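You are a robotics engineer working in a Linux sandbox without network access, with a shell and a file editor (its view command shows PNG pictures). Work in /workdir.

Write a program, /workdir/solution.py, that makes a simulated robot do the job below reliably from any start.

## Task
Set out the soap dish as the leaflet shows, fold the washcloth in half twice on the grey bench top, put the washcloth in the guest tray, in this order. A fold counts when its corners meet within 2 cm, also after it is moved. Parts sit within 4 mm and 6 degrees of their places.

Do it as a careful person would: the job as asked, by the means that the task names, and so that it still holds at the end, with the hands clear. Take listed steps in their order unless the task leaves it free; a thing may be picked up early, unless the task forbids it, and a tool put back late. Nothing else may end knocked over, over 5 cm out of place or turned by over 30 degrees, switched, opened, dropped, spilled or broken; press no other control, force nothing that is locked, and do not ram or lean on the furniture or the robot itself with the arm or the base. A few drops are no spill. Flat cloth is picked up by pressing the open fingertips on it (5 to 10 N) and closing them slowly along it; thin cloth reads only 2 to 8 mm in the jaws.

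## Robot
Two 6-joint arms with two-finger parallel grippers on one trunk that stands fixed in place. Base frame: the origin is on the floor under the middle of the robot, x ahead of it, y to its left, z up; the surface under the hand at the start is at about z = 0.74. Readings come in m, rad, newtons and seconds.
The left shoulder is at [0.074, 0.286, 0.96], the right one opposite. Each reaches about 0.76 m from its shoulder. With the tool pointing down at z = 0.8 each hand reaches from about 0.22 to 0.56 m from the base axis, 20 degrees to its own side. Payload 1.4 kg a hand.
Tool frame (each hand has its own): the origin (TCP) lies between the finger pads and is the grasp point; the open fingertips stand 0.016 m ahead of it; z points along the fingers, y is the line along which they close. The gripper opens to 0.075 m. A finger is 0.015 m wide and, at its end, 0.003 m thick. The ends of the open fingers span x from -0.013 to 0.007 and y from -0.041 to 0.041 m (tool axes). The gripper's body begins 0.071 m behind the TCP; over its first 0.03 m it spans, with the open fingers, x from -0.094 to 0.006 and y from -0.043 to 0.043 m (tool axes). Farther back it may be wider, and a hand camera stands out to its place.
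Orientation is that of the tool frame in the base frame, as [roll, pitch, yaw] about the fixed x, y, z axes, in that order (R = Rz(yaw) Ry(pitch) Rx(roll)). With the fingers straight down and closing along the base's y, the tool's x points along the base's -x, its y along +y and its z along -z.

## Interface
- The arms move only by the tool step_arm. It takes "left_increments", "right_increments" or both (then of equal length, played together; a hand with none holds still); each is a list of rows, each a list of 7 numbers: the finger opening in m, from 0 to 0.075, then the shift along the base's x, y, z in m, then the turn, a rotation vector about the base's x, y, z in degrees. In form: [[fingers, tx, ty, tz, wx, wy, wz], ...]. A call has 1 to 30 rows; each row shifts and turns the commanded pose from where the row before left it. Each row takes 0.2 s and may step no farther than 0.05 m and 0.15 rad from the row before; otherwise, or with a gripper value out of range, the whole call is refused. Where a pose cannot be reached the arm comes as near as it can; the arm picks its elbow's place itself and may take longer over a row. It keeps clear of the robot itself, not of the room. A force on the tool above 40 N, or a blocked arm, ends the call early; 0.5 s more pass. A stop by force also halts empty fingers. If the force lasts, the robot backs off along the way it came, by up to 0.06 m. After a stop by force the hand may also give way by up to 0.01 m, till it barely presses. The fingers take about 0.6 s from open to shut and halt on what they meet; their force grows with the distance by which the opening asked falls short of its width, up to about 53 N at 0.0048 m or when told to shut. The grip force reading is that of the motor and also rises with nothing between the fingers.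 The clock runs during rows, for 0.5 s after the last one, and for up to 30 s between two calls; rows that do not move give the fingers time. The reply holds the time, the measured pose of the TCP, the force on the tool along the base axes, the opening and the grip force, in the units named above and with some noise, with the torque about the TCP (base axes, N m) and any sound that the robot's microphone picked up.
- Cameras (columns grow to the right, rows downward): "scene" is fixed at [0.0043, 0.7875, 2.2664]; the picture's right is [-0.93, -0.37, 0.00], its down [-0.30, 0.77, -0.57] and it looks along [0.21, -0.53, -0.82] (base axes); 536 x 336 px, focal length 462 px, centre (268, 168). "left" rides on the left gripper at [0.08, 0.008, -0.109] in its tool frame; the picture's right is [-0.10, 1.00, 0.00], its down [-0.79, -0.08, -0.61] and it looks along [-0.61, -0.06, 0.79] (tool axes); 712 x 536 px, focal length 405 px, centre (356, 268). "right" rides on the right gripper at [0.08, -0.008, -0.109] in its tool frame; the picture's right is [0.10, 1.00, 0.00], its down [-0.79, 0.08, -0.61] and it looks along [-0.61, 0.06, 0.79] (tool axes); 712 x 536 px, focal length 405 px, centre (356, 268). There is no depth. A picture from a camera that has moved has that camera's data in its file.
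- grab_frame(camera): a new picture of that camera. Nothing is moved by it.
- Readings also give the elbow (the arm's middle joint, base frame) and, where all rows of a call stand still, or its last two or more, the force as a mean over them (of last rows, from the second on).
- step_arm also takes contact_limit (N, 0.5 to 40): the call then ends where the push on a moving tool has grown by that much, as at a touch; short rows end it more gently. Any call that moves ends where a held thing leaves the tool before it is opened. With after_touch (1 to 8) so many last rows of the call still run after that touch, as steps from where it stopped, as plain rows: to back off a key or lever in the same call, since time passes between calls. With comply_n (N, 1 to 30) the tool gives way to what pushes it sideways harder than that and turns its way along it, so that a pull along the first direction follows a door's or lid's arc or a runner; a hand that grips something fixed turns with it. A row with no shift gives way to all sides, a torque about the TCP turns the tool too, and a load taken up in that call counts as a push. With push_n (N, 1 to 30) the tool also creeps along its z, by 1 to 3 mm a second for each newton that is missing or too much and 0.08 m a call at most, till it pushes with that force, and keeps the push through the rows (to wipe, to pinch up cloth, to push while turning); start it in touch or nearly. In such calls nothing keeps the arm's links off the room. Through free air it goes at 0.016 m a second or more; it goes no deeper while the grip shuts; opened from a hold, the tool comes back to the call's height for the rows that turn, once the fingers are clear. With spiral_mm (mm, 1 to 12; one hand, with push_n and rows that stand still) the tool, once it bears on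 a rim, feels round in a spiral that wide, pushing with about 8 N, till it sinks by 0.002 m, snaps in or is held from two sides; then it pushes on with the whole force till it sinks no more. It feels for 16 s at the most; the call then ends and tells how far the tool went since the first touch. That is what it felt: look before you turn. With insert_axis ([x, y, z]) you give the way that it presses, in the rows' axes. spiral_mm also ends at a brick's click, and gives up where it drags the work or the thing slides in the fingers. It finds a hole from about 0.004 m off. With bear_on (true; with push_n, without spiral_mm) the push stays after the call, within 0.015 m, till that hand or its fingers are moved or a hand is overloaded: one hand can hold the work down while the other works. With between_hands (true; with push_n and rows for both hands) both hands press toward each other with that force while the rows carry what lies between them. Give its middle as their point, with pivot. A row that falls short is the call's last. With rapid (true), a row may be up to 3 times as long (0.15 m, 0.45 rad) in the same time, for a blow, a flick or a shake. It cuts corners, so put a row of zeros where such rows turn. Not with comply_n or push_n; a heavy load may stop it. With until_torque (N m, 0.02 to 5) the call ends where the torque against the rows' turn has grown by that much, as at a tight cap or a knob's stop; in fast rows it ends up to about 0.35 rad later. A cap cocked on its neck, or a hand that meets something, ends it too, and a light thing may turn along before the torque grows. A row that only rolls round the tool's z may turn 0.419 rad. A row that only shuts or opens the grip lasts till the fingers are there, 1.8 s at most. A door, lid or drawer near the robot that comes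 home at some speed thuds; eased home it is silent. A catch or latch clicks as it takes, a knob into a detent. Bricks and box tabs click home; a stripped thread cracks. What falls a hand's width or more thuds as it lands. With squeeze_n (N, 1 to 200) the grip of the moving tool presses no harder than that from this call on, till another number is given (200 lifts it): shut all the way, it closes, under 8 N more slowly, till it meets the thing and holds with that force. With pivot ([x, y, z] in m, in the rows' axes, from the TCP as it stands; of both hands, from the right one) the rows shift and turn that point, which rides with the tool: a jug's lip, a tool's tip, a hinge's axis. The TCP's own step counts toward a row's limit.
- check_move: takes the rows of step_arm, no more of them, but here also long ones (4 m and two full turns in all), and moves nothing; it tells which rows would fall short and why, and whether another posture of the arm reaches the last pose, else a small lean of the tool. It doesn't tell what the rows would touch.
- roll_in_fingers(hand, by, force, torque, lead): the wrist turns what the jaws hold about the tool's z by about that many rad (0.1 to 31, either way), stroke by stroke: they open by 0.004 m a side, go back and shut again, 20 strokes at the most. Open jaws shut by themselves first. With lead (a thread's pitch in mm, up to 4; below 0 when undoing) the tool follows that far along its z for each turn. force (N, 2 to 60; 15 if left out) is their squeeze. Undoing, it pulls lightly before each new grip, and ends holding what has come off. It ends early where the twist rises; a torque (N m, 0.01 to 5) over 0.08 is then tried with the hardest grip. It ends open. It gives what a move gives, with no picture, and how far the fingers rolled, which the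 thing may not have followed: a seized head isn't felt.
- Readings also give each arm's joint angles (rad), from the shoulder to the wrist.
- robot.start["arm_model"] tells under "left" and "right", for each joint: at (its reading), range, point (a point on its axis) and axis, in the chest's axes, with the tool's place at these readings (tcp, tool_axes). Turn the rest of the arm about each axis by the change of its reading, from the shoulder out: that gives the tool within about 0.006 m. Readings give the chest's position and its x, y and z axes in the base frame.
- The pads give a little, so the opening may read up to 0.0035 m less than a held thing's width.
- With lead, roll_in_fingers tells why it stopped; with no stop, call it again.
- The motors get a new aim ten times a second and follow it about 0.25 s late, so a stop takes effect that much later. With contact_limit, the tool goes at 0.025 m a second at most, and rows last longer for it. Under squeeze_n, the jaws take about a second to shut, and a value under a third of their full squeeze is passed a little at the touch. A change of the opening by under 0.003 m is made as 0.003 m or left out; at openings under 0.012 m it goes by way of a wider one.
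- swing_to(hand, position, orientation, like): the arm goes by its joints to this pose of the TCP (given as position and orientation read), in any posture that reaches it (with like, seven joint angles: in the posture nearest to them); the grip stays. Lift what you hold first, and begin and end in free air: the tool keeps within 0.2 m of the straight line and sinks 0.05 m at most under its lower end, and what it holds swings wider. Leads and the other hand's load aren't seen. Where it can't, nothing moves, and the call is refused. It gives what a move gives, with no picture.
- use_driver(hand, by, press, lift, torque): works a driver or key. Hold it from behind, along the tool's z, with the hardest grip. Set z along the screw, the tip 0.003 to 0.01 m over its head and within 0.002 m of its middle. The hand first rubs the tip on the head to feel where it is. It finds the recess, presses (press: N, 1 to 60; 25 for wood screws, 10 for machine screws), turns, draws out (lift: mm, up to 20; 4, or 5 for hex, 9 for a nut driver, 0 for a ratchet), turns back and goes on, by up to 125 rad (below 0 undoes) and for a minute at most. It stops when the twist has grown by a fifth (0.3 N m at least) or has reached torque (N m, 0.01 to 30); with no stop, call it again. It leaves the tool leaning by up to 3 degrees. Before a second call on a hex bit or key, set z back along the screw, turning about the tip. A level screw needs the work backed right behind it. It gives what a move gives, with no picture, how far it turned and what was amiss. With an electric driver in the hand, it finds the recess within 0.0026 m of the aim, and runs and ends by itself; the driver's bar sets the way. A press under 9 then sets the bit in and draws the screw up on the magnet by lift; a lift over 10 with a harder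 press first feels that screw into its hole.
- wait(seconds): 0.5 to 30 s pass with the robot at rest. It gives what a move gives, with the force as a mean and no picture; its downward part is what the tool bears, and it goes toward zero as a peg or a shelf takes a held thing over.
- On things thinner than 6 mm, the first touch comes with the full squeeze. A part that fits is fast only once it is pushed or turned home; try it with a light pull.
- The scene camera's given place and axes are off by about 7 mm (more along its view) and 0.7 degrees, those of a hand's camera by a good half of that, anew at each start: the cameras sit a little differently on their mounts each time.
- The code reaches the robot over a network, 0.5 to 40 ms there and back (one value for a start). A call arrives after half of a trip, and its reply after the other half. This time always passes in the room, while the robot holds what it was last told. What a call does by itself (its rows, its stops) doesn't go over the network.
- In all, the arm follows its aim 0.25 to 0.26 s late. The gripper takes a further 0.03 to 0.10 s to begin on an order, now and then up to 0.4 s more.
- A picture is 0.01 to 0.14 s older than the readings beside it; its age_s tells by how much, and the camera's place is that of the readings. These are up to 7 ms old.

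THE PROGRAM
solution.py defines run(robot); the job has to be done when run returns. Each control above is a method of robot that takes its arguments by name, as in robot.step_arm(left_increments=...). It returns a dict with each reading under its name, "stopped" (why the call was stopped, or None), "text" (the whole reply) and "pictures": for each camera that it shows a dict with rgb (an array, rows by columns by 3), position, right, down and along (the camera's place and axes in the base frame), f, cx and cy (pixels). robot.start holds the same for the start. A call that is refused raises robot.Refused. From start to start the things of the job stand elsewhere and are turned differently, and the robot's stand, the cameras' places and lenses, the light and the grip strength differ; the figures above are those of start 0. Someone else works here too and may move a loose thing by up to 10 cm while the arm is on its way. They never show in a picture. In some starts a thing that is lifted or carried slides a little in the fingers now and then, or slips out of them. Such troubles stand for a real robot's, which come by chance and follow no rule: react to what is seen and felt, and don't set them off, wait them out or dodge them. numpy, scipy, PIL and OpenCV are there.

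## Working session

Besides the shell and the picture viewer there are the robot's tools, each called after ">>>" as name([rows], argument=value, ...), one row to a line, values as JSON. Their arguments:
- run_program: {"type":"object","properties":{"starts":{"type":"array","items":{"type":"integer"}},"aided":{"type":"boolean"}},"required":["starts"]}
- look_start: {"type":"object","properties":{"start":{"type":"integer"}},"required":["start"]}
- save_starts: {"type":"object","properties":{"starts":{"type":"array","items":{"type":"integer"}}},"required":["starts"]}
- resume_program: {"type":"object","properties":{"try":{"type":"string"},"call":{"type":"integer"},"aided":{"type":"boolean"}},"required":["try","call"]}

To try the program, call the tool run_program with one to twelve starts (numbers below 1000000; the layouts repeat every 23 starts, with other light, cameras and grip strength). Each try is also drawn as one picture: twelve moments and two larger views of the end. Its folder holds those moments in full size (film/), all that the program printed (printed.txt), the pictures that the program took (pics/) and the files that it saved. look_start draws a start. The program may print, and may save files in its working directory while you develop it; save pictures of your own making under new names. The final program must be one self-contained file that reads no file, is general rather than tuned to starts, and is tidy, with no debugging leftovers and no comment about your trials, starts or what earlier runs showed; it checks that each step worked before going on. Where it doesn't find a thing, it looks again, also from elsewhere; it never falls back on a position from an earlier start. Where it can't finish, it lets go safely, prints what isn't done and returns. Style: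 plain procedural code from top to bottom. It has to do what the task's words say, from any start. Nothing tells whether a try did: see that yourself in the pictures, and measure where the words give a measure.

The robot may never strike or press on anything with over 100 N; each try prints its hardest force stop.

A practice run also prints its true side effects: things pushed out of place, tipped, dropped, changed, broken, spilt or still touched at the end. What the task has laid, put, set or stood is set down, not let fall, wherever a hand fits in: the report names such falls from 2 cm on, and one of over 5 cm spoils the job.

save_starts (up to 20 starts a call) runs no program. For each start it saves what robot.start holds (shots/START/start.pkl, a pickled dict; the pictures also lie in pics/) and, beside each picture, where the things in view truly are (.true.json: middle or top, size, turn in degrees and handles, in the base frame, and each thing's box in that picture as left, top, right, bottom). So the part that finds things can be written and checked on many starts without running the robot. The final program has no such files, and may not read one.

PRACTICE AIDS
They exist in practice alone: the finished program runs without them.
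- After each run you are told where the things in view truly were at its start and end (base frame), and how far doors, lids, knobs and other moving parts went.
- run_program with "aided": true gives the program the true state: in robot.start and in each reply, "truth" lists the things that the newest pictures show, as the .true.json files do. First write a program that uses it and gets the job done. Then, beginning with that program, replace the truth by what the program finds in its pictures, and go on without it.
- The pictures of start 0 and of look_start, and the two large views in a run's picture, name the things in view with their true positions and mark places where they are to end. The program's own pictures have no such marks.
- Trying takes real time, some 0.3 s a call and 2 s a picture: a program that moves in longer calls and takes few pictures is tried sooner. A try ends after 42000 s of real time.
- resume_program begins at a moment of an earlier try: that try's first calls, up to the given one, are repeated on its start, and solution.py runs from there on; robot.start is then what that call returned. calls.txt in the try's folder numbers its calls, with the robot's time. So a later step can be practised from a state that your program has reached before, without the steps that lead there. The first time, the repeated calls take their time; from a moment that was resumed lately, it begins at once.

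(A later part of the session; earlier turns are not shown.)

```bash
cd /workdir && cat src/20_see.py
```

```text
# ------------------------------------------------------------------ pictures

# Convex pieces of the finger on the tool's +y side (y from its pad), in the tool frame.
FINGER_CUTS = [(0.016, 0.0065, -0.008, 0.003), (-0.013, 0.006, -0.029, 0.007),
               (-0.052, 0.006, -0.058, 0.024), (-0.071, 0.004, -0.060, 0.025)]
APEX = np.array([0.0062, 0.0388, 0.0150])   # the corner of an open fingertip that the camera sees on top


def project(view, points):
    local = (points - view["pose"][0]) @ view["pose"][1]
    return local[..., :2] / np.maximum(local[..., 2:], 1e-3) * view["f"] + view["centre"]


def on_plane(view, pixels, z):
    rays = np.c_[(pixels - view["centre"]) / view["f"], np.ones(len(pixels))] @ view["pose"][1].T
    return view["pose"][0] + rays * ((z - view["pose"][0][2]) / np.minimum(rays[:, 2:], -1e-3))


def sample(image, pixels):
    """Interpolated values of an image at pixels given as an array of rows by columns by 2."""
    pixels = pixels.astype(np.float32)
    return cv2.remap(image, pixels[..., 0], pixels[..., 1], cv2.INTER_LINEAR, borderMode=cv2.BORDER_REPLICATE)


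def gripper_mask(view, hand, width):
    """Where the hand's own gripper hides the view."""
    mask = np.zeros(view["rgb"].shape[:2], np.uint8)
    pieces = [[(x, y, z) for x in (0.004, -0.06) for y in (-0.062, 0.062) for z in (-0.062, -0.085)]]
    for side in (-1, 1):
        cuts = [[(x, side * (width / 2 + y), z) for x in (near, far) for y in (0, thick)]
                for z, near, far, thick in FINGER_CUTS]
        pieces += [a + b for a, b in zip(cuts, cuts[1:])]
    for piece in pieces:
        pixels = project(view | {"pose": ARM[hand]["camera"]}, np.array(piece) - TIP)
        cv2.fillConvexPoly(mask, cv2.convexHull(pixels.round().astype(np.int32)), 1)
    return cv2.dilate(mask, np.ones((9, 9), np.uint8)) > 0


def make_view(picture, camera):
    rgb = np.asarray(picture["rgb"])
    view = {"camera": camera, "rgb": rgb, "f": picture["f"], "centre": np.array([picture["cx"], picture["cy"]]) - 0.5,
            "log": np.log(cv2.GaussianBlur(rgb.astype(np.float32), (0, 0), 0.8) + 6)}
    if camera in HANDS:
        view.update(q=ARM[camera]["q"], width=ARM[camera]["width"])
        return refresh(view)
    return view | {"pose": camera_pose(picture), "blind": np.zeros(rgb.shape[:2], bool)}


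def refresh(view):
    """Works out a hand camera's place with the present calibration."""
    hand = view["camera"]
    view["hand"] = tip_pose(hand, view["q"])
    view["pose"] = compose(view["hand"], ARM[hand]["camera"])
    view["blind"] = gripper_mask(view, hand, view["width"])
    return view


def look(camera):
    return make_view(ROBOT["link"].grab_frame(camera=camera)["pictures"][camera], camera)


def shade(view, weights):
    return view["log"] @ np.array(weights, np.float32)


def fingertip_pixel(view, guess):
    """The top of the dark fingertip near this pixel, if it stands out from what is behind it."""
    left, top = int(guess[0]) - 40, int(guess[1]) - 40
    patch = cv2.GaussianBlur(view["rgb"].max(2).astype(np.float32), (0, 0), 0.7)[top:top + 100, left:left + 80]
    patch = cv2.resize(patch, None, fx=4, fy=4)
    dark, light = np.percentile(patch[-60:], 15), np.median(patch[:200])
    mask = cv2.morphologyEx((patch < dark + 0.45 * (light - dark)).astype(np.uint8), cv2.MORPH_OPEN, np.ones((9, 9)))
    labels = cv2.connectedComponents(mask)[1]
    if light < 1.6 * dark + 5 or not labels[-1].any():
        return None
    rows, columns = np.nonzero(labels == np.bincount(labels[-1][labels[-1] > 0]).argmax())
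    cap = columns[rows < rows.min() + 10]
    if rows.min() < 8 or np.ptp(cap) > 50:
        return None
    return np.array([left + (cap.mean() + 0.5) / 4 - 0.5, top + rows.min() / 4 - 0.5])


def calibrate_camera(hand, views):
    """Finds how the camera sits on the gripper from where it sees the open fingertips."""
    mount, corners = ARM[hand]["camera"], APEX * [[1, -1, 1], [1, 1, 1]] - TIP
    typical = {"rgb": np.median([view["rgb"] for view in views], axis=0)}
    seen = []
    for guess in project(views[0] | {"pose": mount}, corners):
        found = [p for p in (fingertip_pixel(view, guess) for view in views + [typical]) if p is not None]
        if not found:
            return False
        seen.append(np.median(found, axis=0))

    def moved(x):
        return mount[0] + x[:3], mount[1] @ yaw_matrix(x[3])

    change = least_squares(lambda x: (project(views[0] | {"pose": moved(x)}, corners) - seen).ravel(),
                           np.zeros(4), x_scale=0.01).x
    if np.linalg.norm(change[:3]) > 0.02 or abs(change[3]) > 2 * DEG:
        return False
    ARM[hand]["camera"] = moved(change)
    return True


# ------------------------------------------------------------------ shapes of the things

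# Weights of log red, green and blue that are high on a material.
WOODY, BRIGHT, WHITE = (1, 0, -1), (1 / 3, 1 / 3, 1 / 3), (0, 0.3, 0.7)
BROWN, PINK, GREEN = (1, -0.7, -0.45), (1, -2, 1), (-1, 1.5, -0.5)
TRAY_FLOOR, DECK, POCKET_Y, WELL_Y, WELL = 0.005, 0.013, 0.100, -0.039, 0.194
X, Y, Z = np.eye(3)


def edge_points(a, b, faces, weights, radius=0.0, crease=False):
    """Points along an edge between two faces. A crease shows from every side, others only as an outline."""
    a, b = np.array(a, float), np.array(b, float)
    count = max(2, round(np.linalg.norm(b - a) / 0.004))
    return [(a + (b - a) * (i + 0.5) / count - radius * (faces[0] + faces[1]), unit(b - a), *faces,
             weights, radius, crease) for i in range(count)]


def ring_points(half, y, z, level, facing, weights, radius=0.0, trim=0.0, crease=False):
    """The four edges of a level rectangle; facing is 1 for a block and -1 for a hole."""
    points = []
    for s in (-1, 1):
        points += edge_points((s * half[0], y - half[1] + trim, z), (s * half[0], y + half[1] - trim, z),
                              (level, facing * s * X), weights, radius, crease)
        points += edge_points((trim - half[0], y + s * half[1], z), (half[0] - trim, y + s * half[1], z),
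                              (level, facing * s * Y), weights, radius, crease)
    return points


def block_points(size, weights, radius, corner):
    half = np.array(size[:2]) / 2
    points = ring_points(half, 0, size[2], Z, 1, weights, radius, corner)
    points += ring_points(half, 0, 0, -Z, 1, weights, radius, corner)
    for sx, sy in ((1, 1), (1, -1), (-1, 1), (-1, -1)):
        x, y = sx * half[0], sy * half[1]
        points += edge_points((x, y, radius), (x, y, size[2] - radius), (sx * X, sy * Y), weights, corner)
    return points


def shape(size, boxes, points, tone, period):
    names = ("point", "along", "face", "other face", "weights", "radius", "crease")
    return {"size": np.array(size), "boxes": np.array(boxes, float), "tone": tone, "period": period,
            **{name: np.array(values) for name, values in zip(names, zip(*points))}}


def tray_shape(w=0.103, n=0.142, h=0.026, wall=0.006, pocket=(0.0485, 0.030)):
    front = WELL_Y + WELL / 2
    boxes = [[(-w, -n, 0), (wall - w, n, h)], [(w - wall, -n, 0), (w, n, h)], [(-w, -n, 0), (w, wall - n, h)],
             [(-w, -n, 0), (w, n, TRAY_FLOOR)], [(-w, front, 0), (w, POCKET_Y - pocket[1], DECK)],
             [(-w, POCKET_Y + pocket[1], 0), (w, n, DECK)], [(-w, front, 0), (-pocket[0], n, DECK)],
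             [(pocket[0], front, 0), (w, n, DECK)]]
    points = ring_points((w, n), 0, 0, -Z, 1, WOODY) + ring_points(pocket, POCKET_Y, DECK, Z, -1, BRIGHT, crease=True)
    for s in (-1, 1):
        points += edge_points((s * w, -n, h), (s * w, n, h), (Z, s * X), WOODY)
        points += edge_points((s * (w - wall), wall - n, h), (s * (w - wall), n, h), (Z, -s * X), BRIGHT, crease=True)
    points += edge_points((-w, -n, h), (w, -n, h), (Z, -Y), WOODY)
    points += edge_points((wall - w, n, DECK), (w - wall, n, DECK), (Z, Y), WOODY)
    points += edge_points((wall - w, wall - n, h), (w - wall, wall - n, h), (Z, Y), BRIGHT, crease=True)
    points += edge_points((wall - w, front, DECK), (w - wall, front, DECK), (Z, -Y), BRIGHT, crease=True)
    return shape((2 * w, 2 * n, h), boxes, points, (WOODY, 0.35), 2 * np.pi)


def dish_shape(n=0.0475, w=0.029, h=0.018, wall=0.003, radius=0.0015, corner=0.005):
    boxes = [[(-n, -w, 0), (n, w, 0.004)], [(-n, -w, 0), (wall - n, w, h)], [(n - wall, -w, 0), (n, w, h)],
             [(-n, -w, 0), (n, wall - w, h)], [(-n, w - wall, 0), (n, w, h)]]
    points = block_points((2 * n, 2 * w, h), WHITE, radius, corner)
    points += ring_points((n - wall, w - wall), 0, h, Z, -1, WHITE, radius, wall)
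    return shape((2 * n, 2 * w, h), boxes, points, None, np.pi)


def rest_shape(n=0.042, w=0.0235, h=0.022, runner=0.007, step=0.014, slat=0.009, pitch=0.0188, radius=0.0012):
    boxes, points = [], []
    for s in (-1, 1):
        y = s * (w - runner / 2)
        boxes.append([(-n, y - runner / 2, 0), (n, y + runner / 2, step)])
        points += [(p[0] + y * Y, *p[1:]) for p in block_points((2 * n, runner, step), BROWN, radius, radius)]
    for x in pitch * np.arange(-2, 3):
        boxes.append([(x - slat / 2, -w, step), (x + slat / 2, w, h)])
        points += [(p[0] + (x, 0, step), *p[1:]) for p in block_points((slat, 2 * w, h - step), BROWN, radius, radius)]
    return shape((2 * n, 2 * w, h), boxes, points, ((1, -0.7, -0.3), 0.2), np.pi)


def soap_shape(n=0.037, w=0.021, h=0.026, radius=0.0065):
    return shape((2 * n, 2 * w, h), [[(-n, -w, 0), (n, w, h)]], block_points((2 * n, 2 * w, h), PINK, radius, radius),
                 (PINK, 0.2), np.pi)


SHAPES = {"tray": tray_shape(), "dish": dish_shape(), "rest": rest_shape(), "soap": soap_shape()}
PARTS = ("dish", "rest", "soap")


# ------------------------------------------------------------------ measuring a thing by its edges

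def rays_hit(boxes, eye, points, near, far):
    """Whether the lines of sight through the points meet a box between two multiples of their length."""
    rays = points - eye + 1e-9
    a, b = (boxes[:, None, 0] - eye) / rays, (boxes[:, None, 1] - eye) / rays
    enter, leave = np.minimum(a, b).max(2), np.maximum(a, b).min(2)
    return ((enter < leave) & (leave > near) & (enter < far)).any(0)


def visible_edges(view, name, pose, others):
    """The points of a thing's edges that this view shows, with their outward normals and colour weights."""
    form = SHAPES[name]
    eye = pose[1].T @ (view["pose"][0] - pose[0])
    sight = unit(form["point"] - eye)
    normal = unit(np.cross(form["along"], sight))
    outline = (sight * form["face"]).sum(1) * (sight * form["other face"]).sum(1) < 0
    outwards = np.where(form["crease"][:, None], form["other face"], form["face"] + form["other face"])
    normal *= np.sign((normal * outwards).sum(1))[:, None]
    points = form["point"] + normal * form["radius"][:, None]
    beside = points + normal * (0.0004 + 0.45 * form["radius"][:, None])
    if name == "dish":
        hidden = rays_hit(form["boxes"], eye, beside, 0, 1.02)
    else:
        hidden = rays_hit(form["boxes"], eye, beside + normal * 0.001, 0, 9) | rays_hit(form["boxes"], eye, beside, 0, 9)
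    covered = rays_hit(form["boxes"], eye, points + 0.0004 * Z, 0, 0.995)
    shown = np.where(form["crease"], ~covered, outline & ~hidden)
    points, normal = pose[0] + points[shown] @ pose[1].T, normal[shown] @ pose[1].T
    pixels = project(view, points)
    height, width = view["blind"].shape
    free = (pixels > 4).all(1) & (pixels < [width - 5, height - 5]).all(1)
    free &= (points - view["pose"][0]) @ view["pose"][1][:, 2] > 0.03
    free[free] &= ~view["blind"][pixels[free, 1].astype(int), pixels[free, 0].astype(int)]
    for other, (position, axes) in others.items():
        boxes = SHAPES[other]["boxes"] + np.array([[-1, -1, 0], [1, 1, 1]]) * (0.0 if other == "tray" else 0.0012)
        free &= ~rays_hit(boxes, axes.T @ (view["pose"][0] - position), (points - position) @ axes, 0, 1)
    return points[free], normal[free], form["weights"][shown][free]


def edge_profiles(view, name, pose, others, reach):
    """For each visible edge point: how sharply the thing's colour ends along its normal, in steps of half
    a pixel, and how many pixels the point moves that way when the thing shifts or turns."""
    points, normals, weights = visible_edges(view, name, pose, others)
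    if len(points) < 15:
        return None
    pixels = project(view, points)
    across = (project(view, points + 1e-4 * normals) - pixels) / 1e-4
    levers, directions = (points - pose[0]) @ pose[1], normals @ pose[1]
    slopes = np.c_[directions, np.cross(levers, directions)] * np.linalg.norm(across, axis=1)[:, None]
    steps = np.arange(-reach - 1.5, reach + 1.6, 0.5)
    line = pixels[:, None] + unit(across)[:, None] * steps[:, None]
    along = unit(across)[:, None, ::-1] * [1, -1]
    colours = np.mean([sample(view["log"], line + along * shift) for shift in (-2.4, -1.2, 0, 1.2, 2.4)], axis=0)
    profile = (colours * weights[:, None]).sum(2)
    fall = np.pad(profile[:, :-4] - profile[:, 4:], ((0, 0), (2, 2)))
    fall[sample(view["blind"].astype(np.float32), line) > 0] = 0
    return steps, fall, slopes


def edge_offsets(steps, fall, reach):
    """How far from each point the picture's edge lies, in pixels; NaN where none shows."""
    best = np.clip((fall * np.exp(-0.5 * (steps / reach) ** 2)).argmax(1), 3, len(steps) - 4)
    before, peak, after = (fall[np.arange(len(best)), best + i] for i in (-1, 0, 1))
    offsets = steps[best] + 0.25 * np.clip((before - after) / np.minimum(before - 2 * peak + after, -1e-6), -1, 1)
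    return np.where((peak > 0.06) & (before > 0) & (after > 0) & (peak >= np.maximum(before, after)), offsets, np.nan)


def best_shift(view, name, pose, spread, search, others):
    """Tries all small shifts and level turns of a thing, and gives the pose at which most edges meet."""
    sight = (pose[0] - view["pose"][0]) @ pose[1]
    edges = edge_profiles(view, name, pose, others, 1.5 * search * view["f"] / np.linalg.norm(sight) + 8)
    if not edges:
        return pose
    steps, fall, slopes = edges
    shifts = np.linspace(-search, search, 17)
    x, y, depth, yaw = (a.ravel() for a in np.meshgrid(shifts, shifts, np.linspace(-2, 2, 5) * spread[2],
                                                       np.linspace(-5, 5, 9) * DEG))
    moves = np.c_[np.c_[x, y, 0 * x] + np.outer(depth, sight / max(abs(sight[2]), 0.6 * np.linalg.norm(sight))),
                  np.outer(yaw, Z)]
    index = np.clip(np.round((moves @ slopes.T - steps[0]) * 2).astype(int), 0, len(steps) - 1)
    best = moves[np.tanh(fall / 0.2)[np.arange(len(fall)), index].sum(1).argmax()]
    return compose(pose, (best[:3], turn(best[3:])))


def fit(view, name, pose, spread, search=0.006, others=None):
    """Lays a thing's edges on those of the picture, starting from a pose that is known to about spread
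    (shift and turn in its own axes). Gives the pose, the share of edge points that fit and their normal
    equations, or None if too little of it shows."""
    prior, others, reach = pose, others or {}, 3.5
    if name == "tray":
        reach = max(reach, search * view["f"] / np.linalg.norm(pose[0] - view["pose"][0]))
    else:
        pose = best_shift(view, name, pose, spread, search, others)
    for reach in [max(2.5, reach * 0.7 ** i) for i in range(3 + int(np.log(reach / 2.5) / 0.357))]:
        edges = edge_profiles(view, name, pose, others, reach)
        if not edges:
            return None
        offsets = edge_offsets(*edges[:2], reach)
        found = ~np.isnan(offsets)
        offsets, slopes = offsets[found], edges[2][found]
        away = np.r_[pose[1].T @ (pose[0] - prior[0]), turn_of(prior[1].T @ pose[1])]
        step = np.zeros(6)
        for width in np.array([1.0, 0.5, 0.3, 0.25, 0.25]) * reach:
            weight = 1 / (1 + ((offsets - slopes @ step) / width) ** 2) ** 2 / max(1.0, reach / 4) ** 2
            normal = slopes.T @ (slopes * weight[:, None])
            step = np.linalg.solve(normal + np.diag(spread ** -2.0), slopes.T @ (weight * offsets) - away / spread ** 2)
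        pose = compose(pose, (step[:3], turn(step[3:])))
    rest = offsets - slopes @ step
    near = abs(rest) < np.maximum(1.0, 0.0005 * np.linalg.norm(slopes[:, :3], axis=1))
    return {"pose": pose, "share": near.sum() / len(found), "count": len(found),
            "normal": normal, "pull": slopes.T @ (weight * rest)}


# ------------------------------------------------------------------ searching the bench

CELL = 0.002


def grid_over(low, high, cell=CELL):
    return np.stack(np.meshgrid(*(np.arange(a, b, cell) for a, b in zip(low, high)), indexing="ij"), -1)


GRID = grid_over((0.12, -0.70), (0.86, 0.56))


def bench_margin(points):
    """How far these points lie inside the bench top's front and left edges."""
    return np.minimum(points[..., 0] - BENCH.get("front", 0.0), BENCH.get("left", 1.0) - points[..., 1])


def from_above(view, image, z, grid=GRID):
    """An image redrawn on a grid at the level z, and how well the view shows each cell."""
    points = np.dstack([grid, np.full(grid.shape[:2], z)])
    pixels = project(view, points)
    clear = np.pad(~view["blind"][2:-2, 2:-2], 2).astype(np.float32)
    rays = points - view["pose"][0]
    steep = -rays[..., 2] / np.linalg.norm(rays, axis=2)
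    shown = (sample(clear, pixels) > 0.99) & (rays @ view["pose"][1][:, 2] > 0.03) & (steep > 0.3)
    return sample(image, pixels), (shown * steep ** 2).astype(np.float32)


def colourful(view):
    """How far each pixel's colour is from the bench top's grey."""
    tint = cv2.blur(view["log"] - view["log"].mean(2, keepdims=True), (3, 3))
    some = tint[::4, ::4][~view["blind"][::4, ::4]]
    return np.linalg.norm(tint - np.median(some[np.linalg.norm(some, axis=1) <= np.percentile(np.linalg.norm(some, axis=1), 40)], axis=0), axis=2)


def evidence(views, name, level, grid):
    """For each cell, between -1 and 1: whether it looks like this thing, standing at that level."""
    form, total, weight = SHAPES[name], 0.0, 0.15
    for view in views:
        if form["tone"]:
            weights, threshold = form["tone"]
            tone, shown = from_above(view, shade(view, weights), level + form["size"][2] * 0.6, grid)
            vote = np.clip((tone - threshold) / (0.4 * threshold), -1, 1)
            if name == "rest":
                light, _ = from_above(view, shade(view, BRIGHT), level + form["size"][2] * 0.6, grid)
                usual = np.percentile(light[shown > 0], 70) if shown.any() else 0.0
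                vote = np.minimum(vote, np.clip((usual - 0.35 - light) / 0.15, -1, 1))
        else:
            light, shown = from_above(view, shade(view, WHITE), level + form["size"][2], grid)
            ridge = cv2.morphologyEx(light, cv2.MORPH_TOPHAT, np.ones((6, 6), np.uint8))
            vote = cv2.dilate(np.clip(ridge / 0.07 - 1, -1, 1), np.ones((3, 3), np.uint8))
            vote[from_above(view, colourful(view), level + form["size"][2], grid)[0] > 0.15] = -1
        total, weight = total + vote * shown, weight + shown
    return (total / weight).astype(np.float32)


def template(name, yaw):
    size = SHAPES[name]["size"]
    half = int((np.hypot(size[0], size[1]) / 2 + 0.03) / CELL)
    cells = np.stack(np.meshgrid(*[np.arange(-half, half + 1) * CELL] * 2, indexing="ij"), -1)
    outside = (abs(cells @ yaw_matrix(yaw)[:2, :2]) - size[:2] / 2).max(2)
    if name == "dish":
        on, off = abs(outside + 0.0015) < 0.002, (abs(outside + 0.0015) > 0.009) & (outside < 0.018)
    else:
        on, off = outside < 0, (outside > 0.006) & (outside < 0.022)
    return (on / on.sum() - off / off.sum()).astype(np.float32) / 2


def candidates(views, name, count, middle=(0.47, -0.05), radius=0.5, level=BENCH_Z):
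    """The likeliest poses of a thing within radius of middle, best first."""
    span = radius + SHAPES[name]["size"][:2].max()
    grid = grid_over(np.maximum(np.array(middle[:2]) - span, GRID[0, 0]),
                     np.minimum(np.array(middle[:2]) + span, GRID[-1, -1]))
    votes = evidence(views, name, level, grid)
    yaws = np.arange(0, np.pi, 6 * DEG)
    scores = np.array([cv2.filter2D(votes, -1, template(name, yaw), borderType=cv2.BORDER_CONSTANT) for yaw in yaws])
    allowed = (np.linalg.norm(grid - middle[:2], axis=2) < radius) & (bench_margin(grid) > 0)
    best, poses = np.where(allowed, scores.max(0), -1), []
    while len(poses) < count and best.max() > 0.12:
        i, j = np.unravel_index(best.argmax(), best.shape)
        poses.append(flat_pose(*grid[i, j], level, yaws[scores[:, i, j].argmax()]))
        dbg("candidate", name, best[i, j], ps(poses[-1])) if radius > 0.2 else 0
        best[np.linalg.norm(grid - grid[i, j], axis=2) < 0.04] = -1
    return poses


# ------------------------------------------------------------------ calibration

def is_calibrated(hand):
    return sum(sight["hand"] == hand for sight in SIGHTS) >= 4


def note_sight(view, name, found):
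    """Keeps a measurement of a thing that lies on the bench; it is one landmark until it is moved."""
    fresh = {"place": np.r_[found["pose"][0][:2], yaw_of(found["pose"][1])]}
    sight = {"hand": view["camera"], "q": view["q"], "mark": MARKS.setdefault(name, fresh),
             "normal": found["normal"], "pull": found["pull"], "seen": compose(inverse(view["pose"]), found["pose"]),
             "depth": 0.002 if name == "tray" else 0.008}
    SIGHTS.append(sight)
    calibrate()
    if sight["misfit"] > 40:
        dbg("new mark", name, sight["misfit"], fresh["place"], MARKS[name]["place"])
        sight["mark"] = MARKS[name] = fresh
        calibrate()


def levelled(pose, z):
    return flat_pose(pose[0][0], pose[0][1], z, yaw_of(pose[1]))


def calibrate():
    """Fits the errors of both arms, and the places of the landmarks, to all sights."""
    marks = list({id(sight["mark"]): sight["mark"] for sight in SIGHTS}.values())
    column = {id(mark): 2 * len(ERROR_SPREAD) + 3 * i for i, mark in enumerate(marks)}
    play = np.array([0.1, 0.1, 0.1, 0.25, 0.25, 0.25]) * DEG
    for lenience in (100.0, 10.0, 3.0, 1.0, 1.0):
        stiffness = np.r_[np.tile(ERROR_SPREAD ** -2.0, 2), np.ones(3 * len(marks))]
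        normal = np.diag(stiffness)
        pull = -stiffness * np.r_[ARM["left"]["error"], ARM["right"]["error"], np.zeros(3 * len(marks))]
        for sight in SIGHTS:
            hand, place = sight["hand"], sight["mark"]["place"]
            tips, twists = tip_pose(hand, sight["q"], True)
            position, axes = compose(compose(tips, ARM[hand]["camera"]), sight["seen"])
            gap = np.r_[axes.T @ (np.r_[place[:2], BENCH_Z] - position), turn_of(axes.T @ yaw_matrix(place[2]))]
            carried = np.r_[axes.T @ (twists[:3] + np.cross(twists[3:].T, position - tips[0]).T), axes.T @ twists[3:]]
            slopes = np.zeros((6, len(pull)))
            first = HANDS.index(hand) * len(ERROR_SPREAD)
            slopes[:, first:first + len(ERROR_SPREAD)] = -carried
            first = column[id(sight["mark"])]
            slopes[:3, first:first + 2], slopes[3:, first + 2] = axes.T[:, :2], axes[2]
            depth = np.r_[sight["seen"][0] @ sight["seen"][1], 0, 0, 0] * sight["depth"]
            noise = ((carried[:, :6] * play ** 2) @ carried[:, :6].T + np.outer(depth, depth)
                     + np.diag([0.0007 ** 2] * 3 + [(0.2 * DEG) ** 2] * 3))
            soften = np.linalg.inv(np.eye(6) + sight["normal"] @ noise)
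            weight = soften @ sight["normal"]
            force = soften @ sight["pull"] - weight @ gap
            sight["misfit"] = force @ np.linalg.solve(weight + np.eye(6), force)
            trust = 1 / (1 + sight["misfit"] / (12 * lenience))
            normal += trust * slopes.T @ weight @ slopes
            pull += trust * slopes.T @ force
        step = np.linalg.solve(normal, pull)
        for hand, change in zip(HANDS, step[:2 * len(ERROR_SPREAD)].reshape(2, -1)):
            ARM[hand]["error"] = ARM[hand]["error"] + change
        for mark in marks:
            mark["place"] = mark["place"] + step[column[id(mark)]:][:3]
    for name, mark in MARKS.items():
        THINGS[name] = flat_pose(*mark["place"][:2], BENCH_Z, mark["place"][2])
```

```bash
cd /workdir && cat src/30_survey.py; cat dev/hooks.py; cat dev/e7.py; cat dev/pl.sh; cat dev/pick.py dev/hv.py dev/lib.py
```

```text
# ------------------------------------------------------------------ looking round

def bearing(hand, point):
    away = point - ARM[hand]["point"][0]
    return np.arctan2(away[1], away[0])


def view_pose(hand, target, distance, axes, above):
    """The pose from which the camera sees the target at this angle above its axis."""
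    place, camera_axes = ARM[hand]["camera"]
    return target - axes @ (distance * camera_axes @ [0, -np.sin(above), np.cos(above)] + place), axes


def go_look(hand, target, distance, swing=0.0, lean=-15 * DEG, side=0.0, above=6 * DEG, floor=0.85):
    """Takes a picture of the target from the free pose in reach that is most like the one asked."""
    park(OTHER[hand])
    costs, poses = [], []
    for farther in (0, -0.03, 0.04, 0.08, 0.13, 0.2, 0.3):
        for share in (1, 0.75, 0.5, 0.25, 0):
            for more in np.arange(-20, 56, 5) * DEG:
                axes = tool_axes(bearing(hand, target) + swing * share, lean + more, side * share)
                pose = view_pose(hand, target, distance + farther, axes, above)
                if pose[0][2] >= floor and 0.16 < pose[0][0] < 0.57 and -27 * DEG < lean + more < 35 * DEG:
                    costs.append((farther / 0.06) ** 2 + ((1 - share) / 0.4) ** 2 + (more / (15 * DEG)) ** 2)
                    poses.append(pose)
    if not poses:
        return None
    costs = np.where(joints_for(hand, poses)[1] > 0.03, costs, np.inf)
    if np.isinf(costs.min()):
        return None
    travel(hand, poses[costs.argmin()], 0.86)
    return still_look(hand)


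def still_look(hand):
    """A picture from the hand's camera once the arm has come to rest."""
    for _ in range(3):
        before = hand_pose(hand)
        set_grip(hand, ARM[hand]["grip"], 1)
        if miss(hand, before) < 0.0005:
            break
    return look(hand)


def nearest_hand(point):
    return min(HANDS, key=lambda hand: np.linalg.norm((point - ARM[hand]["point"][0])[:2]))


def turned_like(pose, model):
    """The pose or its half turn, whichever is more like the model."""
    return pose if pose[1][:, 0] @ model[1][:, 0] > 0 else compose(pose, flat_pose(0, 0, 0, np.pi))


def measure(view, name, guess, radius=0.05):
    """Measures a thing that stands upright within radius of the guess; None if it doesn't show there."""
    if view is None:
        return None
    sure = is_calibrated(view["camera"])
    spread = np.r_[0.01, 0.01, 0.004, DEG, DEG, 5 * DEG] * (1 if sure else [2, 2, 4, 4, 4, 1])
    starts = [guess] + [turned_like(pose, guess) for pose in candidates([view], name, 2, guess[0], radius, guess[0][2])]
    if name == "tray" and name not in THINGS:
        starts += [compose(pose, flat_pose(0, 0, 0, np.pi)) for pose in starts]
    search = 0.02 if name == "tray" and not sure else 0.007
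    others = {other: pose for other, pose in THINGS.items() if other not in (name, "tray")
              and np.linalg.norm(pose[0] - guess[0]) > 0.04}
    fits = [fit(view, name, start, spread, search, others) for start in starts]
    fits = [f for f in fits if f and f["count"] > (150 if name == "tray" else 30)]
    best = max(fits, key=lambda f: f["share"], default=None)
    dbg("measure", name, view["camera"], np.round([f["share"] for f in fits], 2), best and (best["count"], ps(best["pose"])))
    return best if best and best["share"] > 0.5 else None


def sight(hand, name, guess, distance, *angles, **options):
    """Goes to look at a thing on the bench, and notes it if it is there."""
    view = go_look(hand, guess[0] + 0.01 * UP, distance, *angles, **options)
    found = measure(view, name, guess, 0.07)
    if found:
        note_sight(view, name, found)
    return found and view


def overview(hand, shift=0.0):
    """Pictures of this hand's half of the work place."""
    side = 1 if hand == "left" else -1
    views = [go_look(hand, np.array([x, side * y, BENCH_Z]), distance, swing * side + shift, lean, above=14 * DEG, floor=0.89)
             for x, y, distance, swing, lean in ((0.27, 0.15, 0.33, -0.3, -0.4), (0.50, 0.26, 0.43, 0.0, 0.0),
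                                                 (0.55, 0.0, 0.45, 0.2, 0.1))]
    return [view for view in views if view]


def confirm(name, guess):
    """Whether the thing stands at the guess, in two pictures from different sides."""
    hand = "right" if name == "tray" else nearest_hand(guess[0])
    distance, floor = (0.32, 0.85) if name == "tray" else (0.23, 0.82)
    known = THINGS.pop(name, None), MARKS.pop(name, None), len(SIGHTS)
    if known[1] and apart(known[0], guess) < 0.01:
        THINGS[name], MARKS[name] = known[:2]
    if sight(hand, name, guess, distance, -20 * DEG, floor=floor):
        mark = MARKS[name]
        for swing in (40 * DEG, -55 * DEG):
            if sight(hand, name, THINGS[name], distance, swing, floor=floor) and MARKS[name] is mark:
                return True
    del SIGHTS[known[2]:]
    THINGS.pop(name, None)
    MARKS.pop(name, None)
    return False


def find(name, views=()):
    """Looks for a thing on the bench: where it was, in these views, then in new ones from elsewhere."""
    if name in THINGS and confirm(name, levelled(THINGS[name], BENCH_Z)):
        return True
    for shift in (None, 0.0, 0.6, -0.6):
        if shift is not None:
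            views = overview("left", shift) + overview("right", shift) + [look("scene")]
        for guess in candidates(views, name, 4) if views else []:
            if confirm(name, guess):
                return True
    return False


def bench_edge(views, axis, inner, outer, across):
    """The first long straight edge of the grey top on the way from inner to outer along this axis."""
    along = np.arange(inner, outer, np.sign(outer - inner) * CELL)
    grid = np.stack(np.meshgrid(along, np.arange(*across, CELL), indexing="ij"), -1)[..., ::1 - 2 * axis]
    total, weight = 0.0, 15.0
    for view in views:
        light, shown = from_above(view, view["log"], BENCH_Z, grid)
        grey = from_above(view, colourful(view), BENCH_Z, grid)[0] < 0.12
        shown = (shown[4:] > 0) & (shown[:-4] > 0) & grey[:-4]
        step = np.clip((light[4:] - light[:-4]) / 0.2, -1, 1) * shown[..., None]
        total, weight = total + abs(step.sum(1)).max(1), weight + shown.sum(1)
    score = ndimage.gaussian_filter1d(total / weight, 1.5)
    peaks = (score == ndimage.maximum_filter1d(score, 15)) & (score > 0.65 * score.max())
    dbg("edge", axis, along[2:-2][peaks], score[peaks], score[:max(1, peaks.argmax() - 8)].max())
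    return along[2 + peaks.argmax()]


def map_bench(views):
    """Notes the bench top's edges, and the cells on which something coloured lies."""
    total, weight = 0.0, 0.01
    for view in views:
        colour, shown = from_above(refresh(view), colourful(view), BENCH_Z + 0.005)
        total, weight = total + shown * (colour > 0.15), weight + shown
    BENCH["taken"] = total / weight > 0.6
    BENCH["front"] = bench_edge(views, 0, 0.38, 0.12, (-0.45, 0.2))
    BENCH["left"] = bench_edge(views, 1, 0.15, 0.55, (BENCH["front"] + 0.02, 0.75))


def survey():
    """Calibrates the cameras and arms on the tray and the parts, and finds the bench top's edges."""
    views = {hand: overview(hand) for hand in HANDS}
    park("right")
    scene = look("scene")
    for hand in HANDS:
        calibrate_camera(hand, views[hand])
    if not find("tray", [refresh(view) for view in views["left"] + views["right"]] + [scene]):
        return False
    for hand, stands in (("right", ((0.30, 45, 10, 12), (0.26, 0, 10, -15), (0.28, -50, 0, 0), (0.33, -40, -25, 12))),
                         ("left", ((0.42, 0, -20, 0), (0.36, 25, -10, 12), (0.34, -35, -10, -12), (0.28, -10, 0, 0)))):
        for distance, *angles in stands:
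            view = sight(hand, "tray", THINGS["tray"], distance, *np.array(angles) * DEG, floor=0.88 if hand == "left" else 0.85)
            views[hand] += [view] if view else []
    for hand in HANDS:
        calibrate_camera(hand, views[hand])
    calibrate()
    views = views["left"] + views["right"]
    map_bench(views)
    for name in PARTS:
        if not find(name, [refresh(view) for view in views] + [scene]):
            return False
    for hand in HANDS:
        for name in PARTS:
            if hand != nearest_hand(THINGS[name][0]):
                sight(hand, name, THINGS[name], 0.25, floor=0.85)
    map_bench(views)
    return True
# ---------------- dev hooks (never in the final file)
import pickle, os, time, json, traceback
np.set_printoptions(precision=4, suppress=True, linewidth=220)
_LOG = open('dbg.txt', 'w')
_FLOG = open('force.txt', 'w')
_T0 = time.process_time()
def dbg(*a):
    n = ROBOT['link'].n if ROBOT else 0
    print(f'[{n}]', *[(f'{x:.4f}' if isinstance(x, (float, np.floating)) else x) for x in a], file=_LOG, flush=True)
def ps(p): return f'({p[0][0]:.4f} {p[0][1]:.4f} {p[0][2]:.4f} | {yaw_of(p[1])/DEG:.1f})'
class Proxy:
    def __init__(s, robot, n=0):
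        s.r = robot; s.start = robot.start; s.Refused = robot.Refused; s.n = n; s.truth = {}; s.note(robot.start)
    def note(s, r):
        for t in r.get('truth') or []:
            s.truth[t['name'] + ('' if 'centre' in t else ' top')] = t
    def __getattr__(s, name):
        f = getattr(s.r, name)
        def g(**k):
            r = f(**k); s.n += 1; s.note(r)
            if name != 'grab_frame' and 'left_contact_force' in r:
                print(s.n, round(r['time_s'], 1), *[(h[0], np.round(r[h + '_contact_force']).tolist(), np.round(np.array(r[h + '_joint angles'])[JOINTS], 2).tolist(), r[h + '_grip_width']) for h in HANDS if h + '_increments' in k], file=_FLOG, flush=True)
            if r.get('stopped') or 'out of reach' in r.get('text', ''):
                dbg('STOP', r.get('stopped'), [l[:300] for l in r['text'].split('\n') if not l.startswith(('left_', 'right_', 'chest', 'time_s', 'stopped'))])
            for line in r.get('text', '').split('\n'):
                if 'heard' in line.lower() or 'sound' in line.lower() or 'thud' in line.lower(): dbg('SOUND', line[:200])
            return r
        return g
_NAMES = {'tray': 'guest tray', 'dish': 'soap dish', 'rest': 'slatted soap rest', 'soap': 'soap bar'}
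def true_pose(n):
    t = ROBOT['link'].truth.get(_NAMES[n])
    return t and flat_pose(*t['centre'][:2], t['foot_top_z'][0], t['yaw'] * DEG)
def true_cloth():
    t = ROBOT['link'].truth.get('washcloth')
    return t and np.array(t['own_corners'])
_VIEWS = []
_look = look
def look(camera):
    v = _look(camera); L = ROBOT['link']
    _VIEWS.append({'n': L.n, 'camera': camera, 'q': v.get('q'), 'width': v.get('width'), 'f': v['f'], 'centre': v['centre'], 'pose': v['pose'],
                   'truth': dict(L.truth), 'error': {h: ARM[h]['error'] for h in HANDS}, 'mount': {h: ARM[h]['camera'] for h in HANDS},
                   'qs': {h: ARM[h]['q'] for h in HANDS}, 'widths': {h: ARM[h]['width'] for h in HANDS},
                   'things': dict(THINGS), 'bench': dict(BENCH)})
    v['n'] = L.n
    pickle.dump((ARM, _VIEWS), open('views.pkl', 'wb'))
    return v
def checkpoint(name):
    L = ROBOT['link']
    set_grip('left', ARM['left']['grip'], 1)
    pickle.dump((ARM, THINGS, MARKS, SIGHTS, BENCH, L.n, L.truth), open(f'state_{name}.pkl', 'wb'))
    dbg('CHECKPOINT', name, 'call', L.n, 'cpu', time.process_time() - _T0)
def restore(robot, path):
    a, t, m, s, b, n, truth = pickle.load(open(path, 'rb'))
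    ARM.update(a); THINGS.update(t); MARKS.update(m); SIGHTS.extend(s); BENCH.update(b)
    ROBOT['link'] = Proxy(robot, n); ROBOT['link'].truth = truth | ROBOT['link'].truth
    for h in HANDS: ARM[h]['range'][2, 0] = 0.55; ARM[h].setdefault('bias', np.zeros(6))
    take_reading(robot.start)
def resume_state(robot, pattern):
    import glob
    best = None
    for path in glob.glob('/workdir/runs/' + pattern):
        a = pickle.load(open(path, 'rb'))[0]; ARM.update(a)
        d = sum(np.linalg.norm(chain(h, a[h]['q'])[0][0] - np.array(robot.start[h + '_position'])) for h in HANDS)
        if best is None or d < best[0]: best = d, path
    restore(robot, best[1]); dbg('restored', best)
    return int(best[1].split('_start')[1].split('/')[0])
def start_number(): return int(os.getcwd().split('_start')[-1])
def cloth_log(tag, cam='scene'):
    t = ROBOT['link'].truth.get('washcloth')
    if not t: return ''
    look(cam); t = ROBOT['link'].truth.get('washcloth')
    c = np.array(t['own_corners']); c[:, 2] -= BENCH_Z
    d = lambda i, j: int(round(np.linalg.norm(c[i] - c[j]) * 1000))
    dbg('CLOTH', tag, (c * 1000).round().astype(int).tolist(), 'd03', d(0, 3), 'd12', d(1, 2), 'd01', d(0, 1), 'd23', d(2, 3), 'd02', d(0, 2), 'd13', d(1, 3), 'open', t['lies_open'], 'top', round(t['top_z'] - BENCH_Z, 3),
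        'w', [ARM[h]['width'] for h in HANDS], 't', ROBOT['reply']['time_s'])
    return ''
def bx(b): return b and f"{ps(b['pose'])} size {(b['size']*1000).round()} stray {b['stray']*1000:.0f} gaps {(b['gaps']*1000).round()} corners {(b['corners'][:, :2]*1000).round().astype(int).tolist()}"
_run = globals().get('run')
def run(robot):
    _run(Proxy(robot))
VARIANTS = {0:'ATSS', 1:'AWSS', 2:'AEIS', 4:'ATIS', 6:'BWOS', 8:'AESS', 13:'ATOS', 14:'BESS', 15:'AWIS', 17:'AEOS', 20:'BTSS', 22:'ATSI'}
def parts_report():
    t=true_pose('tray')
    for n in PARTS:
        p=ROBOT['link'].truth.get(_NAMES[n])
        if p and t:
            o=compose(inverse(seat_of(n,t)),true_pose(n)); print(n,(o[0]*1000).round(0),round(wrap(yaw_of(o[1]),np.pi)/DEG),p['tilt'],end='; ')
    print()
def run(robot):
    set_up(Proxy(robot))
    assert survey()
    checkpoint('survey')
    for name in PARTS:
        try: print(name,set_out(name),end=' ')
        except Exception:
            dbg(traceback.format_exc()); print(name, 'EXC', end=' ')
            for h in HANDS: let_go(h)
        checkpoint(name)
    park('right'); look('scene')
    parts_report()
    checkpoint('parts')
    cloth_experiment(*VARIANTS[start_number() % 23])
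#!/bin/bash
# pl.sh run from to [width]: compact parts log
awk -v a=$2 -v b=$3 '{n=substr($1,2)+0; if (n>=a && n<=b) print}' /workdir/runs/$1/dbg.txt | grep -vE "candidate|edge " | sed -E 's/np.float64//g; s/array//g; s/; the commanded.*//; s/approached as far as the arm can//; s/([0-9]\.[0-9])[0-9]*( |\])/\1\2/g; s/ +/ /g; s/\[ /[/g' | cut -c1-${4:-130}
from lib import *
# usage: pick.py cols scale run:n run:n ...   (n = call number, nearest at or before)
ims=[];lab=[]
for a in sys.argv[3:]:
    run,n=a.split(':'); d=f'/workdir/runs/{run}'
    vs=pickle.load(open(d+'/views.pkl','rb'))[1]
    files=[f for f in sorted(glob.glob(d+'/pics/*.png')) if not os.path.basename(f).startswith('000')]
    for m in n.split(','):
        i=max(i for i,v in enumerate(vs) if v['n']<=int(m))
        ims.append(np.clip(cv2.imread(files[i])*1.2,0,255).astype(np.uint8));lab.append(f"{run} {vs[i]['n']} {vs[i]['camera']}")
mont(ims,int(sys.argv[1]),float(sys.argv[2]),lab,'/workdir/view/m.png')
from lib import *
# hv.py run cols scale first last : montage of the hand pictures of a run between two calls
run,cols,scale,a,b=sys.argv[1],int(sys.argv[2]),float(sys.argv[3]),int(sys.argv[4]),int(sys.argv[5])
d=f'/workdir/runs/{run}'; vs=pickle.load(open(d+'/views.pkl','rb'))[1]
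files=[f for f in sorted(glob.glob(d+'/pics/*.png')) if not os.path.basename(f).startswith('000')]
sel=[(v,f) for v,f in zip(vs,files) if v['camera']!='scene' and a<=v['n']<=b]
mont([np.clip(cv2.imread(f)[:430]*1.3,0,255).astype(np.uint8) for v,f in sel],cols,scale,[f"{v['n']} {v['camera']}" for v,f in sel],'/workdir/view/m.png')
import glob,pickle,sys,json,os
for _f in sorted(glob.glob('/workdir/src/*.py')): exec(compile(open(_f).read(),_f,'exec'))
np.set_printoptions(precision=4,suppress=True,linewidth=200)
from mont import mont
class Fake:
    def __init__(s,st): s.start=st
def shot(s): return pickle.load(open(f'/workdir/shots/{s}/start.pkl','rb'))
NAMES={'tray':'guest tray','dish':'soap dish','rest':'slatted soap rest','soap':'soap bar'}
def truth_poses(things):
    o={}
    for n,m in NAMES.items():
        for t in things:
            if t['name']==m and 'centre' in t: o[n]=flat_pose(*t['centre'][:2],t['foot_top_z'][0],t['yaw']*DEG)
    return o
def layout(s):
    T=json.load(open(f'/workdir/shots/{s%23}/pics/000_scene.true.json'))['things'];return truth_poses(T),T
def overlay(view,items,im=None,zoom=1):
    im=cv2.resize(view['rgb'][...,::-1],None,fx=zoom,fy=zoom,interpolation=cv2.INTER_CUBIC) if im is None else im
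    for name,pose,col in items:
        P,_,_=visible_edges(view,name,pose,{})
        for u in (project(view,P)+0.5)*zoom-0.5: cv2.circle(im,(int(round(u[0])),int(round(u[1]))),0 if zoom<2 else 1,col,-1)
    return im
def dbg(*a): print(*[(f'{x:.4f}' if isinstance(x,(float,np.floating)) else x) for x in a])
def checkpoint(n): pass
def ps(p): return f'({p[0][0]:.4f} {p[0][1]:.4f} {p[0][2]:.4f} | {yaw_of(p[1])/DEG:.1f})'
def load_run(run,fresh=True):
    d=f'/workdir/runs/{run}'
    arm,vs=pickle.load(open(d+'/views.pkl','rb'))
    ARM.clear();ARM.update(arm);THINGS.clear();MARKS.clear();SIGHTS.clear()
    files=[f for f in sorted(glob.glob(d+'/pics/*.png')) if not os.path.basename(f).startswith('000')]
    out=[]
    for v,f in zip(vs,files):
        assert f.endswith(v['camera']+'.png'),(f,v['camera'])
        rgb=cv2.imread(f)[...,::-1].copy()
        w=dict(v,rgb=rgb,file=f,log=np.log(cv2.GaussianBlur(rgb.astype(np.float32),(0,0),0.8)+6))
        w['true']=truth_poses(list(v['truth'].values()))
        if v['camera'] in HANDS:
            h=v['camera']; ARM[h]['error']=v['error'][h]; ARM[h]['camera']=v['mount'][h]; refresh(w)
        else: w['blind']=np.zeros(rgb.shape[:2],bool)
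        out.append(w)
    return out
def use(v):
    for h in HANDS: ARM[h]['error']=v['error'][h]; ARM[h]['camera']=v['mount'][h]; ARM[h]['q']=v['qs'][h]; ARM[h]['width']=v['widths'][h]
    BENCH.update(v.get('bench',{}))
```

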